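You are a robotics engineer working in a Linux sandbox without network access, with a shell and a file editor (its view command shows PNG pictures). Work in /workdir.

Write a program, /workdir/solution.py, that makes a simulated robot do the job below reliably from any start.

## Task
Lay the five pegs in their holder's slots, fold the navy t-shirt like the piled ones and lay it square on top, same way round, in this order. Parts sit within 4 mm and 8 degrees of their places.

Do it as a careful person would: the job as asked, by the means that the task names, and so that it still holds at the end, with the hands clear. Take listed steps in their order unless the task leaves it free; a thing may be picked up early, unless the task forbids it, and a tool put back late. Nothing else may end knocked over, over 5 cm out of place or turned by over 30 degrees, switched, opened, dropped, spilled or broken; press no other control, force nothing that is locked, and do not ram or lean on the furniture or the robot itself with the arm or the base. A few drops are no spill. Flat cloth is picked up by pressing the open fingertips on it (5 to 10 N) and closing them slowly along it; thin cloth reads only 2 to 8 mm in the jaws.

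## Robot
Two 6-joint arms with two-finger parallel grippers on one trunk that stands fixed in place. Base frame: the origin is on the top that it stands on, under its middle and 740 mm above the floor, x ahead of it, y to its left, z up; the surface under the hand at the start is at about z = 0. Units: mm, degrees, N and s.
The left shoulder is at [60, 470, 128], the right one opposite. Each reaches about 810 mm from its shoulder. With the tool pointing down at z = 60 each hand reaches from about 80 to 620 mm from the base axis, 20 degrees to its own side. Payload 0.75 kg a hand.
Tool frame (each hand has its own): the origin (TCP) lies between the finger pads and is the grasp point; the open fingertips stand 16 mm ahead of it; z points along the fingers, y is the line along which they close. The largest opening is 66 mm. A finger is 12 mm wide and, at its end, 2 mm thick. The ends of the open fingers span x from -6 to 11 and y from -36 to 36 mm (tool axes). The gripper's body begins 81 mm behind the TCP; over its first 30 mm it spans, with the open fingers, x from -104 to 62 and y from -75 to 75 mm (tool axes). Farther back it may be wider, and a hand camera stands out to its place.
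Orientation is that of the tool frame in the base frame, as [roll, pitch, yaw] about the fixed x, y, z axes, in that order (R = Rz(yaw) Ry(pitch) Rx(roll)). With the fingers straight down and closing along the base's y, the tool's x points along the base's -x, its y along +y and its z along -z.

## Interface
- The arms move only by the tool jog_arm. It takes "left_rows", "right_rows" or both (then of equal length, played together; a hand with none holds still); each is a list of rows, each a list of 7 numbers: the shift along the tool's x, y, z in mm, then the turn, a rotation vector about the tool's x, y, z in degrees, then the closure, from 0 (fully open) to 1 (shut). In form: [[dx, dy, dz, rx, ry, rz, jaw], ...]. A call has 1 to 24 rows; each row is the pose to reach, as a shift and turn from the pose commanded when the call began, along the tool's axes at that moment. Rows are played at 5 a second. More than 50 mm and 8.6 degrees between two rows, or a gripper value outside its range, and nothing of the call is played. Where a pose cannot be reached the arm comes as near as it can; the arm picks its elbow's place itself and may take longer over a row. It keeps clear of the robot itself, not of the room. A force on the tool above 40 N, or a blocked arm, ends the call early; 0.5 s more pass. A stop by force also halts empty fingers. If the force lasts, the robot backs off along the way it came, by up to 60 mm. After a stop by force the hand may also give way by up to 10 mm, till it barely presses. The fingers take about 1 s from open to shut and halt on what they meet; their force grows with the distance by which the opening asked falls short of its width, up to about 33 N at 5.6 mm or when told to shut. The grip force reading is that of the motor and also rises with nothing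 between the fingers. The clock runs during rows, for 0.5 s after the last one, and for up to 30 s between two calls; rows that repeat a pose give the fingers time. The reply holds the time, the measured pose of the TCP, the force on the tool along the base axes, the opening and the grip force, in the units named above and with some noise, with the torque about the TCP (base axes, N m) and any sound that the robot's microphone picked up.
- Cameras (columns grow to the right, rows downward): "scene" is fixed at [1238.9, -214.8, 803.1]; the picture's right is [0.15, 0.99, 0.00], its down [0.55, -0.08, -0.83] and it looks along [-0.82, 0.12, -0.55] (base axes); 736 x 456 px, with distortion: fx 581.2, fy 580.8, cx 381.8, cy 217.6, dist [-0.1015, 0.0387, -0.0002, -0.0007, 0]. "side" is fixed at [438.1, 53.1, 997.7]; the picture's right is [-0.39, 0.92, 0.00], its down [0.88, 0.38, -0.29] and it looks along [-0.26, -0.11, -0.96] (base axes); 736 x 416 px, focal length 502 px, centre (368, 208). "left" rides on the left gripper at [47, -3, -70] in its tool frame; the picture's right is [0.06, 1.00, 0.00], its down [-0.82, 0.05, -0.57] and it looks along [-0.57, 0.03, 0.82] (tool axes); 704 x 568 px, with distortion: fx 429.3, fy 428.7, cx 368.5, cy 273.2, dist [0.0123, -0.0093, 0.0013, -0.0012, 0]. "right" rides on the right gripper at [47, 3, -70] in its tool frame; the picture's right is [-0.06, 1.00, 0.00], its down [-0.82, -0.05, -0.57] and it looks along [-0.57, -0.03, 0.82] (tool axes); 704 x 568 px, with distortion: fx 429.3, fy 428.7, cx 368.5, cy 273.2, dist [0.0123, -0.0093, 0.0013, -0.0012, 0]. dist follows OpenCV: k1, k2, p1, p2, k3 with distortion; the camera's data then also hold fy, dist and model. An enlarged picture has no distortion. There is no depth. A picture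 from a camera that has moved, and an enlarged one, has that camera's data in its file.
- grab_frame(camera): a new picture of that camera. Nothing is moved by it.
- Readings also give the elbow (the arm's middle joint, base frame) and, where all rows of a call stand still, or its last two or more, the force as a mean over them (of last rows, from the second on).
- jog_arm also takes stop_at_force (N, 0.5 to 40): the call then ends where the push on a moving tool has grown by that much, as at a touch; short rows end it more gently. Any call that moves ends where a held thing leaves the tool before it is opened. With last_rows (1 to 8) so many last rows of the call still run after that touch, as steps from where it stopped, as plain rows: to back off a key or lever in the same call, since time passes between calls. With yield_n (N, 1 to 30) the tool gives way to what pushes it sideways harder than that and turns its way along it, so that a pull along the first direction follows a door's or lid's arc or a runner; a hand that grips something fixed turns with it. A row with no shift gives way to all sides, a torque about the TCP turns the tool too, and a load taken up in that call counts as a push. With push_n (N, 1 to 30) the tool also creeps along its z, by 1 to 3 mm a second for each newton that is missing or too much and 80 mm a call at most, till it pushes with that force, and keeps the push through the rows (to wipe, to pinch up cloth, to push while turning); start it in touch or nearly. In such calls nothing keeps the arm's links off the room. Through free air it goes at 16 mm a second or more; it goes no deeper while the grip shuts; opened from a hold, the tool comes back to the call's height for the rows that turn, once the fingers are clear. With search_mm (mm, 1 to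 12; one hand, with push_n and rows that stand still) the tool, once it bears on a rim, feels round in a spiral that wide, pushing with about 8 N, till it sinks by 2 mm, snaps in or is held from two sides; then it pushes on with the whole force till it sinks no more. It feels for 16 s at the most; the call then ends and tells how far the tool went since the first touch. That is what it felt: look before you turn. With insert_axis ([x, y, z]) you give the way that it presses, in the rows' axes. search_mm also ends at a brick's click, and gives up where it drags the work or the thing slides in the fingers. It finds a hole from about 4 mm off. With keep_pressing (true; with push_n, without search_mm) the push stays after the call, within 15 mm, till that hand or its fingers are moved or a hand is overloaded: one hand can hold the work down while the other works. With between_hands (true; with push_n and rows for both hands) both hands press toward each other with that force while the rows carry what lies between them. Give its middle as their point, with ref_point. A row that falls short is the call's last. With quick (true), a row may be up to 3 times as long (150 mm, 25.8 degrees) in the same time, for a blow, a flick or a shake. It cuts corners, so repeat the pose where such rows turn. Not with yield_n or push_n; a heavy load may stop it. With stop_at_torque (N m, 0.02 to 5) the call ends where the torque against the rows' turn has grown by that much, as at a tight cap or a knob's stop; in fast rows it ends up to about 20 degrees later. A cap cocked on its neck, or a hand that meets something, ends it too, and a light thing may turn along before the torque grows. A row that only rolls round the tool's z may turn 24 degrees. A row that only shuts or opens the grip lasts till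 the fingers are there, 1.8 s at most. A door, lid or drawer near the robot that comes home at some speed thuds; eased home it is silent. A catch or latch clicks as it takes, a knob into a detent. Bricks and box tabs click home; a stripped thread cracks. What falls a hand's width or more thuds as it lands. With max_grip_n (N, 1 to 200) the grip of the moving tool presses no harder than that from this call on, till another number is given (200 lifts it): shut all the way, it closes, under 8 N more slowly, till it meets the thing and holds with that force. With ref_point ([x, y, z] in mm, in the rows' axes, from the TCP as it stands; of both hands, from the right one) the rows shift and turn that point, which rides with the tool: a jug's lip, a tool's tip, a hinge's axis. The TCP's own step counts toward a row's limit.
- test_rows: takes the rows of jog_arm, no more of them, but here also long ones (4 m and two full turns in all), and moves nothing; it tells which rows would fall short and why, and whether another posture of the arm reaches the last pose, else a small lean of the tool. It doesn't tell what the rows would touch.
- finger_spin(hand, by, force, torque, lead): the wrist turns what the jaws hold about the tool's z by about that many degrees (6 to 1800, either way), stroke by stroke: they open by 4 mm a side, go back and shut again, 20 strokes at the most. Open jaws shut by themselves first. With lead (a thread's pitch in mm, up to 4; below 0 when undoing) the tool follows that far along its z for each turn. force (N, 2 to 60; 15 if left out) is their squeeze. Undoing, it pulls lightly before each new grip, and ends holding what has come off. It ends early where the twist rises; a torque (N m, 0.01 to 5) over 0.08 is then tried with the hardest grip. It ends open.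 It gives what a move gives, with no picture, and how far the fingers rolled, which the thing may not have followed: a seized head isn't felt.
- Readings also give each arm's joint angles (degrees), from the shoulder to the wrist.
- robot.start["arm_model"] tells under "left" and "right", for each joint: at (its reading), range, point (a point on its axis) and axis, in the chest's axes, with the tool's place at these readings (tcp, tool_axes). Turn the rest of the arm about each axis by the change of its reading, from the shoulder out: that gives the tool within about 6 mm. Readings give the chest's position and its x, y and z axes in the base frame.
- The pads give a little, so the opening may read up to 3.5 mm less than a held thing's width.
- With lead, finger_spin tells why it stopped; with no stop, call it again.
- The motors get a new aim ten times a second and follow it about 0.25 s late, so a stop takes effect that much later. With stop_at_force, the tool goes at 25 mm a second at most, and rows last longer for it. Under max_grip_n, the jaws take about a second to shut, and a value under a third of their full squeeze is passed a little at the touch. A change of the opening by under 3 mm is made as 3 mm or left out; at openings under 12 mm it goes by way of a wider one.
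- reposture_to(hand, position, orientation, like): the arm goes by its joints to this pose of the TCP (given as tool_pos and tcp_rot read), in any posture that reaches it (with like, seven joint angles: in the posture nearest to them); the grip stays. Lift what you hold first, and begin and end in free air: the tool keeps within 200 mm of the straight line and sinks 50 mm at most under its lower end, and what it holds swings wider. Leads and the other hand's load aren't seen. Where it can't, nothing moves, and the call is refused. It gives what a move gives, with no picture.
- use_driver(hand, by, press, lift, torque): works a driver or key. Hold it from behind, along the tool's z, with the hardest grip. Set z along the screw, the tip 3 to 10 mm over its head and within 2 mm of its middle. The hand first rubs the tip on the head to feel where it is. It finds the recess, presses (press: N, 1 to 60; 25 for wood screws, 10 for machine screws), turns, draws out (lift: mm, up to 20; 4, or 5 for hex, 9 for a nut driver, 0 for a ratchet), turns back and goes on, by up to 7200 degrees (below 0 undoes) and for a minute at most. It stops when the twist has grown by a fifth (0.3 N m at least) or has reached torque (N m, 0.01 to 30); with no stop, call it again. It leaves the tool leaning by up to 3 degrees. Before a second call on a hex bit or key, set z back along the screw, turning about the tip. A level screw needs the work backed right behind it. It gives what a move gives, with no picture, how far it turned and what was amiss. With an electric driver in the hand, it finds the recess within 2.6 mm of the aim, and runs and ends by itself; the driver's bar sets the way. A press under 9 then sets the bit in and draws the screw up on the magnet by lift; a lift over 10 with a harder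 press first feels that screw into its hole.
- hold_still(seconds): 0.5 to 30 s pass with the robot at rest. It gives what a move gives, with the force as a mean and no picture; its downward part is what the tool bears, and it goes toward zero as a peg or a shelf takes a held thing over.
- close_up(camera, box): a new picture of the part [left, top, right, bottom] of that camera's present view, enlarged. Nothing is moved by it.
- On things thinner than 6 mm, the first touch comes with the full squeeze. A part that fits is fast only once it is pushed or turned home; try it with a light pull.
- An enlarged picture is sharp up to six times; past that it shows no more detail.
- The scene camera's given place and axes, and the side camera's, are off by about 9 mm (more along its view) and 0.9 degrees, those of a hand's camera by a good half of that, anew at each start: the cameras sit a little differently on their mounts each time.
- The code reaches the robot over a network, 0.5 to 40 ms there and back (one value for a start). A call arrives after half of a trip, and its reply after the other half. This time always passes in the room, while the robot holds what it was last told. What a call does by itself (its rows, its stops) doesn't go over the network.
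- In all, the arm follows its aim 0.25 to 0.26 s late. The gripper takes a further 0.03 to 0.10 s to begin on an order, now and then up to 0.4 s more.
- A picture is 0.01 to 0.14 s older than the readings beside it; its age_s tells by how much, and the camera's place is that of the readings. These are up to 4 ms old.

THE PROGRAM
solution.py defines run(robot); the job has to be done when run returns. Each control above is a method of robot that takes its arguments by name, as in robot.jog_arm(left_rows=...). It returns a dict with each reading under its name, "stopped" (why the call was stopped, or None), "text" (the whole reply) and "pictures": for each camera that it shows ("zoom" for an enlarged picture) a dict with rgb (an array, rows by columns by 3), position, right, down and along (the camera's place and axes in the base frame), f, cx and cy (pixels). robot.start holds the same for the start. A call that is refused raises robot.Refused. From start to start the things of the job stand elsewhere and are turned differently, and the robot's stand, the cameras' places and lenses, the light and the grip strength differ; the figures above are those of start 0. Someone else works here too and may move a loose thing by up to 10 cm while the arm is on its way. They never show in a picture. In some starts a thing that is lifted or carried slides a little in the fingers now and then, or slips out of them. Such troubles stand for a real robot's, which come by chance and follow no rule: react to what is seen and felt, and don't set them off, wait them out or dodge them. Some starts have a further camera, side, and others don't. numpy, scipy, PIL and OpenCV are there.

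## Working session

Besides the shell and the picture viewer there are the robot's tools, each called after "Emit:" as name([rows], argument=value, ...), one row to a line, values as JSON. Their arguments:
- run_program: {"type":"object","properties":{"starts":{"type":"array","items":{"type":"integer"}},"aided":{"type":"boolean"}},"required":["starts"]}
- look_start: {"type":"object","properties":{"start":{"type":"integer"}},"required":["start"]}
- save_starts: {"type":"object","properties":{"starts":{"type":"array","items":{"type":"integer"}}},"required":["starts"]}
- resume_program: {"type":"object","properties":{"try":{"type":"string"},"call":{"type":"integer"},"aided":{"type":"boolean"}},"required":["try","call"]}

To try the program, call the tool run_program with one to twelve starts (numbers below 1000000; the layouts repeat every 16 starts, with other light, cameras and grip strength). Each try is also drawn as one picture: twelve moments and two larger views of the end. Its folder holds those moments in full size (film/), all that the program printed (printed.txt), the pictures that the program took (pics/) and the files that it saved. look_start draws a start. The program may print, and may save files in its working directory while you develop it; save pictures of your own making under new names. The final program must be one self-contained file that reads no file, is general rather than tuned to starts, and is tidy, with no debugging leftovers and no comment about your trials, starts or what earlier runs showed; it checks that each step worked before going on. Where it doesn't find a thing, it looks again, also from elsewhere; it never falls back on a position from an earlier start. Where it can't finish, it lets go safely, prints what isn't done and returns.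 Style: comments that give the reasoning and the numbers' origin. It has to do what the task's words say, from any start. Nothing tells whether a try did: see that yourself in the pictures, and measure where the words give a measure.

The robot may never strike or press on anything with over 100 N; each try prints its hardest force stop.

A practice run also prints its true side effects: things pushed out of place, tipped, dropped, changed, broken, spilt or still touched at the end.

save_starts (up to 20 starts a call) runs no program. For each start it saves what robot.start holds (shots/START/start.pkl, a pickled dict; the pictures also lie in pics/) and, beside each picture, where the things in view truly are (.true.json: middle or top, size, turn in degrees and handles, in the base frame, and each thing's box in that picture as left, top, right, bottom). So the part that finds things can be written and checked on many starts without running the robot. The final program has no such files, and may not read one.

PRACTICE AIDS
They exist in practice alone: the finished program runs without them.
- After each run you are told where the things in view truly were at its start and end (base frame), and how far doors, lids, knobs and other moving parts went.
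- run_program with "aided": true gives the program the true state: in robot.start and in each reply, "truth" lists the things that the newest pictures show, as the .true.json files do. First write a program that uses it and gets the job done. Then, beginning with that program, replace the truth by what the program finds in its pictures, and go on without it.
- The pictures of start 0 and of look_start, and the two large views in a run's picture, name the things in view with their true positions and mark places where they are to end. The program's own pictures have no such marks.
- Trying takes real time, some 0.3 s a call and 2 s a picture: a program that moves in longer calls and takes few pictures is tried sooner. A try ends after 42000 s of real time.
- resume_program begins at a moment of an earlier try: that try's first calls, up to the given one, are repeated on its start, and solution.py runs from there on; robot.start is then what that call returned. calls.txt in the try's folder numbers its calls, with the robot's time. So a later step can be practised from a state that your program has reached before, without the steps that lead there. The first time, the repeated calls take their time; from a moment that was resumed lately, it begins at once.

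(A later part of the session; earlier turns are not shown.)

View /workdir/v/m.png

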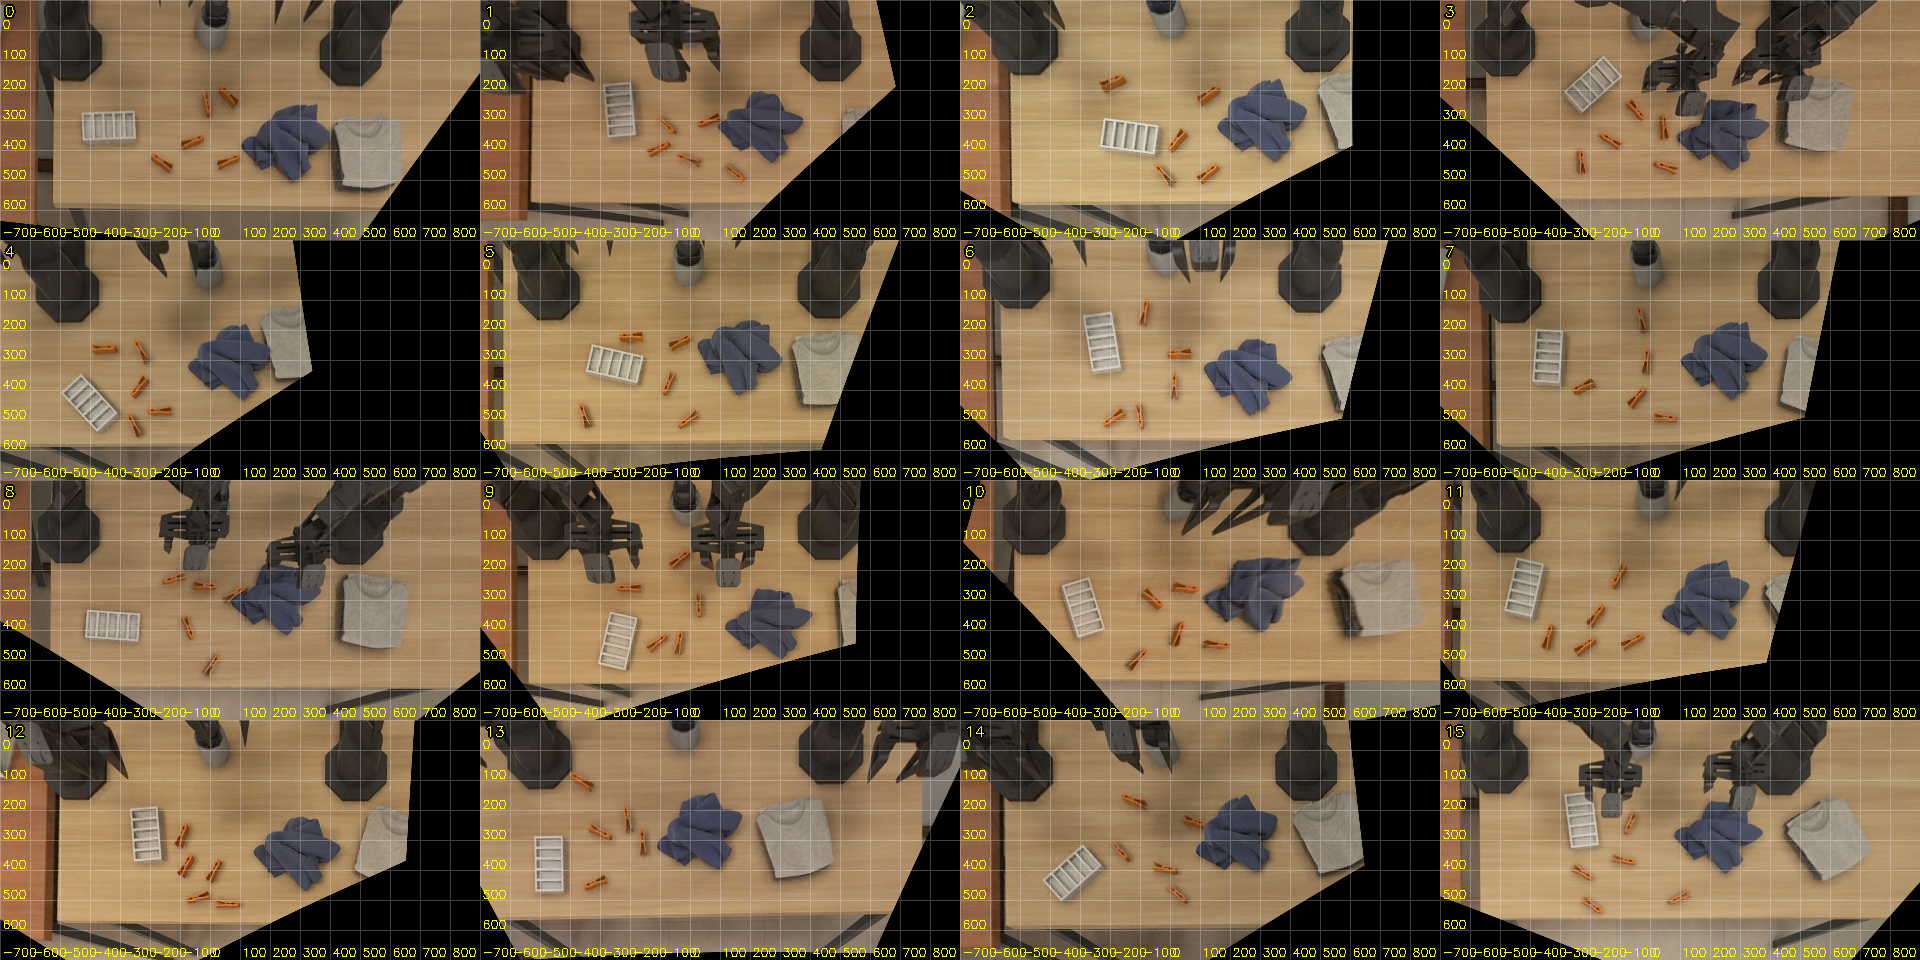

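```bash
cd /workdir && ls && ls src exp tools runs && wc -l src/*.py
```

```text
__pycache__
exp
pics
runs
shots
solution.py
src
start0
tools
v
exp:
c1.py
e1.py
e10.py
e11.py
e12.py
e13.py
e14.py
e15.py
e16.py
e17.py
e18.py
e2.py
e3.py
e4.py
e5.py
e6.py
e7.py
e8.py
e9.py
lc.py
m1.py
x_base.py

runs:
002_start13
003_start13
004_start0
004_start10
004_start13
004_start7
005_start0
006_start0
007_start0
008_start0
008_start3
008_start5
008_start8
009_start0
009_start7
010_start0
010_start5
011_start0
011_start1
011_start10
011_start13
011_start14
011_start15
011_start2
011_start3
011_start4
011_start6
011_start7
011_start8
012_start0
012_start1
012_start6
012_start7
013_start13
013_start2
013_start3
013_start4
013_start5
013_start9
014_start0
015_start0
016_start0
017_start0
018_start0
019_start0
020_start0
021_start0
022_start0
023_start0
024_start0
025_start0
026_start0
027_start0
028_start0
029_start0
030_start0
031_start0
032_start0
033_start0
034_start0

src:
10_geometry.py
20_arm.py
30_sight.py
40_calibration.py
50_pegs.py
90_run.py
dev.py

tools:
build.py
cal1.py
cal2.py
cal3.py
fing.py
fit_sag.py
last.sh
lib.py
mont.py
ortho.py
pic.py
see.sh
show.sh
t_find.py
t_seated.py
top.py
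   86 src/10_geometry.py
  289 src/20_arm.py
  355 src/30_sight.py
  243 src/40_calibration.py
  364 src/50_pegs.py
    9 src/90_run.py
   54 src/dev.py
 1400 total
```

```bash
cd /workdir && cat src/00*.py src/10_geometry.py src/20_arm.py
```

```text
"""Lay five pegs in their holder, fold the navy t-shirt and lay it on the pile.

Lengths are in mm and angles in degrees, in the base frame unless said otherwise.
A pose is a 4 x 4 matrix. The table top is z = 0.
"""
import itertools
from functools import cached_property

import cv2
import numpy as np
from scipy.ndimage import map_coordinates
from scipy.optimize import least_squares
from scipy.spatial.transform import Rotation


class Setback(Exception):
    """A step did not work out. The caller looks again and starts the step anew."""


# ------------------------------------------------------------------ geometry

def frame(position=(0, 0, 0), turn=(0, 0, 0)):
    """The pose with this origin and this rotation vector."""
    pose = np.eye(4)
    pose[:3, :3] = cv2.Rodrigues(np.radians(np.asarray(turn, float)))[0]
    pose[:3, 3] = position
    return pose


def flat(place, yaw, z=0.0):
    """The pose of a thing that lies level."""
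    return frame((place[0], place[1], z), (0, 0, yaw))


def nudged(pose, change):
    """The pose shifted and turned along its own axes (three numbers each)."""
    return pose @ frame(change[:3], change[3:6])


def inverse(pose):
    return np.linalg.inv(pose)


def carry(pose, points):
    """Points given in a pose's own axes, as seen from outside it."""
    return np.asarray(points, float) @ pose[:3, :3].T + pose[:3, 3]


def turn_of(pose):
    return np.degrees(cv2.Rodrigues(np.ascontiguousarray(pose[:3, :3]))[0].ravel())


def norm(vector):
    return float(np.linalg.norm(vector))


def heading(vector):
    return float(np.degrees(np.arctan2(vector[1], vector[0])))


def toward(angle):
    """The level unit vector with this heading."""
    return np.array([np.cos(np.radians(angle)), np.sin(np.radians(angle))])


def yaw_of(pose):
    return heading(pose[:2, 0])


def wrap(angle, period=360):
    return (angle + period / 2) % period - period / 2


def at_height(places, z):
    """Places on the table (the last axis holds x and y) raised to a height."""
    places = np.asarray(places, float)[..., :2]
    return np.concatenate([places, np.full(places.shape[:-1] + (1,), float(z))], -1)


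def meeting_point(starts, throughs):
    """The point nearest to all the lines, each from a start through a point."""
    ways = [(through - start) / norm(through - start) for start, through in zip(starts, throughs)]
    across = [np.eye(3) - np.outer(way, way) for way in ways]
    return np.linalg.solve(sum(across), sum(part @ start for part, start in zip(across, starts)))


# ---------------------------------------------------------------------- arms

# From robot.start["arm_model"]: with all joints at zero an arm stands straight up.
SHOULDERS = {"left": np.array([60.0, 470, 128]), "right": np.array([60.0, -470, 128])}
UPPER_ARM, FOREARM, HAND = 305.9, 300.0, 199.7
JOINT_AXES = np.eye(3)[[2, 1, 1, 2, 1, 2]]
LINKS = (0, 0, UPPER_ARM, FOREARM, 0, 0)
# The joints' ranges less some 5 degrees; the elbow stays 18 degrees short of straight.
JOINT_LOW = np.array([-170, -85, 18, -170, -100, -170])
JOINT_HIGH = np.array([170, 77, 160, 170, 121, 170])
# Rough masses (kg) and their centres on the upper arm, the forearm and the hand.
MASSES = ((1, 0.8, (0, 0, 153)), (2, 0.8, (0, 0, 150)), (5, 0.9, (-15, 0, 70)))
# The soft joints rest this far below their command per N m of that weight,
# and friction keeps them this far behind it (degrees, from command less reading).
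DROOP = np.array([0, 0.12, 0.16, 0.5, 0.5, 0])
FRICTION = np.array([0.3, 0.55, 0.6, 0.22, 0.24, 0.33])

TIP = np.array([3.3, 0, 16])  # between the fingertips, in the tool frame
FULL_OPENING = 66.0
FINGERS_DOWN = frame(turn=(0, 180, 0))


def joint_frames(joints):
    """Each joint's pose about the shoulder."""
    steps = (frame((0, 0, link), axis * angle)
             for link, axis, angle in zip(LINKS, JOINT_AXES, joints))
    return list(itertools.accumulate(steps, np.matmul))


def weight_torques(joints):
    """What the arm's own weight puts on each joint, in N m."""
    frames = np.array(joint_frames(joints))
    axes = np.einsum("jab,jb->ja", frames[:, :3, :3], JOINT_AXES)
    torques = np.zeros(6)
    for link, mass, centre in MASSES:
        lever = carry(frames[link], centre) - frames[:, :3, 3]
        moment = 9.8e-3 * mass * (lever[:, 0] * axes[:, 1] - lever[:, 1] * axes[:, 0])
        torques[:link + 1] += moment[:link + 1]
    return torques


def tool_pose(tip, yaw, lean):
    """Fingers down with the camera behind them as seen along yaw, then leaned.

    lean is a level vector: the way the fingers point, as long as the angle.
    """
    return (frame(tip, (lean[1], -lean[0], 0)) @ frame(turn=(0, 0, yaw))
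            @ FINGERS_DOWN @ frame(-TIP))


class Arm:
    """One arm: its kinematics, the errors of its readings and where it was sent."""

    # The errors of the readings, with their likely sizes: the joints' zeros, the
    # joints' give per N m, the place of the shoulder, and the camera's mount.
    ERROR_SIZES = np.array([1.5, 1.5, 1.5, 3, 3, 3] + [0.001, 0.15, 0.2, 1, 1.5, 0.001]
                           + [3, 3, 1.5] + [5, 5, 5, 0.4, 0.4, 0.4])

    def __init__(self, name, start):
        self.name = name
        self.side = 1 if name == "left" else -1
        self.shoulder = SHOULDERS[name]
        self.errors = np.zeros(len(self.ERROR_SIZES))
        self.joints = np.zeros(6)
        # What is added to the joints' commands: always, and in the way that each is going.
        self.trim, self.friction, self.going = np.zeros(6), FRICTION.copy(), np.zeros(6)
        self.take(start)
        self.mount = inverse(self.read) @ picture_pose(start["pictures"][name])
        self.command = self.read
        self.aim = dict(tip=self.tip, yaw=0.0, lean=np.zeros(2), opening=FULL_OPENING)

    def take(self, reply):
        """Keep this arm's readings from a reply."""
        self.read = frame(reply[self.name + "_tool_pos"])
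        self.read[:3, :3] = Rotation.from_euler(
            "xyz", reply[self.name + "_tcp_rot"], degrees=True).as_matrix()
        self.joints = self.joints_for(self.read)
        self.width = reply[self.name + "_grip_width"]
        self.force = np.array(reply[self.name + "_ft_force"], float)

    def forward(self, joints):
        return frame(self.shoulder) @ joint_frames(joints)[-1] @ frame((0, 0, HAND))

    def joints_for(self, pose):
        """Inverse kinematics, elbow up. Beyond its reach the elbow comes out straight."""
        wrist = pose[:3, 3] - HAND * pose[:3, 2] - self.shoulder
        cosine = (wrist @ wrist - UPPER_ARM ** 2 - FOREARM ** 2) / (2 * UPPER_ARM * FOREARM)
        elbow = np.degrees(np.arccos(np.clip(cosine, -1, 1)))
        waist = heading(wrist)
        pitch = (heading((wrist[2], norm(wrist[:2])))
                 - heading(FOREARM * toward(elbow) + (UPPER_ARM, 0)))
        rest = inverse(frame(turn=(0, 0, waist)) @ frame(turn=(0, pitch + elbow, 0))) @ pose
        twist, bend = heading(rest[:2, 2]), np.degrees(np.arccos(np.clip(rest[2, 2], -1, 1)))
        roll = heading((-rest[2, 0], rest[2, 1]))
        if abs(twist) > 120:  # the same pose with the wrist bent upward
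            twist, bend, roll = wrap(twist + 180), -bend, wrap(roll + 180)
        return np.array([waist, pitch, elbow, twist, bend, roll])

    def true_pose(self, joints, torques, errors):
        """Where the tool really is at these readings."""
        return frame(errors[12:15]) @ self.forward(joints + errors[:6] + errors[6:12] * torques)

    def readings_for(self, pose):
        """The readings at which the tool really has this pose."""
        joints = self.joints_for(frame(-self.errors[12:15]) @ pose)
        return joints - self.errors[:6] - self.errors[6:12] * weight_torques(joints)

    @property
    def pose(self):
        return self.true_pose(self.joints, weight_torques(self.joints), self.errors)

    @property
    def tip(self):
        return carry(self.pose, TIP)

    def bearing(self, place):
        return heading(np.asarray(place)[:2] - self.shoulder[:2])

    def reaches(self, pose):
        joints = self.joints_for(pose)
        read = joints - self.errors[:6]
        return joints[2] > JOINT_LOW[2] and all((JOINT_LOW - 3 < read) & (read < JOINT_HIGH))

    def lean_needed(self, tip, yaw, lean=(0, 0)):
        """The lean, with as much added away from the shoulder as the reach asks for."""
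        outward = toward(self.bearing(tip))
        for extra in range(125):
            leaned = np.asarray(lean, float) + extra * outward
            joints = self.joints_for(tool_pose(tip, yaw, leaned))
            if (joints[2] > JOINT_LOW[2] and joints[1] < JOINT_HIGH[1]
                    and joints[4] - self.errors[4] < JOINT_HIGH[4]):
                return leaned
        raise Setback(f"the {self.name} hand cannot reach {np.round(tip)}")

    def pose_for(self, aim):
        return tool_pose(aim["tip"], aim["yaw"],
                         self.lean_needed(aim["tip"], aim["yaw"], aim["lean"]))

    def commands_for(self, aims):
        """Poses to command so that the tool follows the aims despite droop and friction."""
        before, poses = self.joints, []
        for aim in aims:
            joints = self.readings_for(self.pose_for(aim))
            self.going = np.tanh(wrap(joints - before) / 0.15)
            poses.append(self.forward(joints + self.friction * self.going + self.trim
                                      - DROOP * weight_torques(joints)))
            before = joints
        return poses

    def miss(self):
        """How far the readings put the fingertips from their aim."""
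        return self.tip - self.aim["tip"]


def step(tip=None, yaw=None, lean=None, opening=None, rows=None):
    """One leg of a hand's path. What is left out stays; rows makes the leg last longer."""
    given = dict(tip=tip, yaw=yaw, lean=lean, opening=opening, rows=rows)
    return {key: np.asarray(value, float) for key, value in given.items() if value is not None}


def step_to(tool):
    """The step that gives the tool this pose."""
    tilt = np.degrees(np.arccos(np.clip(-tool[2, 2], -1, 1)))
    lean = tilt * toward(heading(tool[:2, 2]))
    upright = frame(turn=(-lean[1], lean[0], 0)) @ tool
    return step(carry(tool, TIP), yaw_of(upright) + 180, lean)


class Hands:
    """Moves one arm or both along paths of the fingertips."""

    # jog_arm allows 24 rows, and 50 mm and 8.6 degrees from one row to the next.
    ROWS, SHIFT, TURN = 24, 49.0, 8.4

    def __init__(self, robot):
        self.robot = robot
        self.left, self.right = Arm("left", robot.start), Arm("right", robot.start)
        self.both = (self.left, self.right)

    def take(self, reply):
        for arm in self.both:
            arm.take(reply)
        self.clock = reply["clock"]  #dev

    def other(self, arm):
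        return self.right if arm is self.left else self.left

    def anchor(self, arm):
        """Rows count from a command that no reading tells; reposture_to makes it known."""
        pose = arm.commands_for([arm.aim])[0]
        angles = Rotation.from_matrix(pose[:3, :3]).as_euler("xyz", degrees=True)
        now = self.robot.hold_still(seconds=0.5)[arm.name + "_joint angles"]
        try:
            self.take(self.robot.reposture_to(hand=arm.name, position=pose[:3, 3].tolist(),
                                              orientation=angles.tolist(), like=list(now)))
            arm.command = pose
        except self.robot.Refused:
            log("anchor refused")  #dev
            pass

    def move(self, paths, stride=40.0, **options):
        """Play each arm's list of steps, leg by leg in time with the other's.

        stride is the fingertips' way per row, at five rows a second.
        Returns False if the robot ended the move early.
        """
        aims = self._sample(paths, stride)
        poses = {arm: arm.commands_for(aims[arm]) for arm in paths}
        rows = list(self._within_limits(aims, poses))
        for first in range(0, len(rows), self.ROWS):
            if not self._play(rows[first:first + self.ROWS], options):
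                return False
        return True

    def go(self, arm, *steps, **options):
        return self.move({arm: steps}, **options)

    def settle(self, arm, tolerance, tries=4, axes=None):
        """Work off what friction and droop have left. Only for a tool in free air.

        With axes the tolerance holds along them, and three times as much otherwise.
        """
        for _ in range(tries):
            miss = arm.miss()
            if max(norm(miss) / 3, norm(miss if axes is None else axes @ miss)) < tolerance:
                break
            left_over = wrap(arm.readings_for(arm.pose_for(arm.aim)) - arm.joints)
            arm.trim = np.clip(arm.trim + 0.3 * left_over, -1.2, 1.2)
            arm.friction = np.clip(arm.friction + 0.3 * left_over * arm.going, 0, 2 * FRICTION)
            self.go(arm, step())

    def _sample(self, paths, stride):
        aims = {arm: [arm.aim] for arm in paths}
        for legs in itertools.zip_longest(*paths.values(), fillvalue={}):
            ends, count = {}, 1
            for arm, leg in zip(paths, legs):
                start = aims[arm][-1]
                end = ends[arm] = {key: leg.get(key, start[key]) for key in start}
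                # The wrist rolls half a turn to either side of the arm's own bearing.
                bearing = arm.bearing(end["tip"])
                end["yaw"] = bearing + wrap(end["yaw"] - bearing)
                swing = np.hypot(end["yaw"] - start["yaw"], norm(end["lean"] - start["lean"]))
                count = max(count, norm(end["tip"] - start["tip"]) / stride, swing / 7.2,
                            leg.get("rows", 1))
            count = int(np.ceil(count))
            for arm, end in ends.items():
                start = aims[arm][-1]
                aims[arm] += [{key: start[key] + (end[key] - start[key]) * row / count
                               for key in start} for row in range(1, count + 1)]
        return {arm: path[1:] for arm, path in aims.items()}

    def _within_limits(self, aims, poses):
        """Yield rows as {arm: (pose, aim)}, split where one would be too long."""
        last = {arm: arm.command for arm in aims}
        for row in range(len(next(iter(aims.values())))):
            changes = {}
            for arm in aims:
                change = inverse(last[arm]) @ poses[arm][row]
                changes[arm] = np.r_[change[:3, 3], turn_of(change)]
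            parts = 1 + int(max(max(norm(change[:3]) / self.SHIFT, norm(change[3:]) / self.TURN)
                                for change in changes.values()))
            for part in range(1, parts + 1):
                yield {arm: (nudged(last[arm], changes[arm] * part / parts), aims[arm][row])
                       for arm in aims}
            last = {arm: poses[arm][row] for arm in aims}

    def _play(self, rows, options):
        arguments = {}
        for arm in rows[0]:
            changes = [(inverse(arm.command) @ row[arm][0], row[arm][1]) for row in rows]
            arguments[arm.name + "_rows"] = [
                [*change[:3, 3].tolist(), *turn_of(change).tolist(),
                 float(np.clip(1 - aim["opening"] / FULL_OPENING, 0, 1))]
                for change, aim in changes]
        reply = self.robot.jog_arm(**arguments, **options)
        self.take(reply)
        for arm in rows[0]:
            arm.command, arm.aim = rows[-1][arm]
            log_move(arm, reply, len(rows))  #dev
            # After a stop or a shortfall the robot counts on from where the tool is.
            if reply["stopped"] or f"{arm.name} hand out of reach" in reply["text"]:
                arm.command = arm.forward(arm.joints)
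            if reply["stopped"]:
                nearest = min((row[arm][1] for row in rows),
                              key=lambda aim: norm(aim["tip"] - arm.tip))
                arm.aim = dict(nearest, tip=arm.tip)
        return not reply["stopped"]

cat: 'src/00*.py': No such file or directory
```

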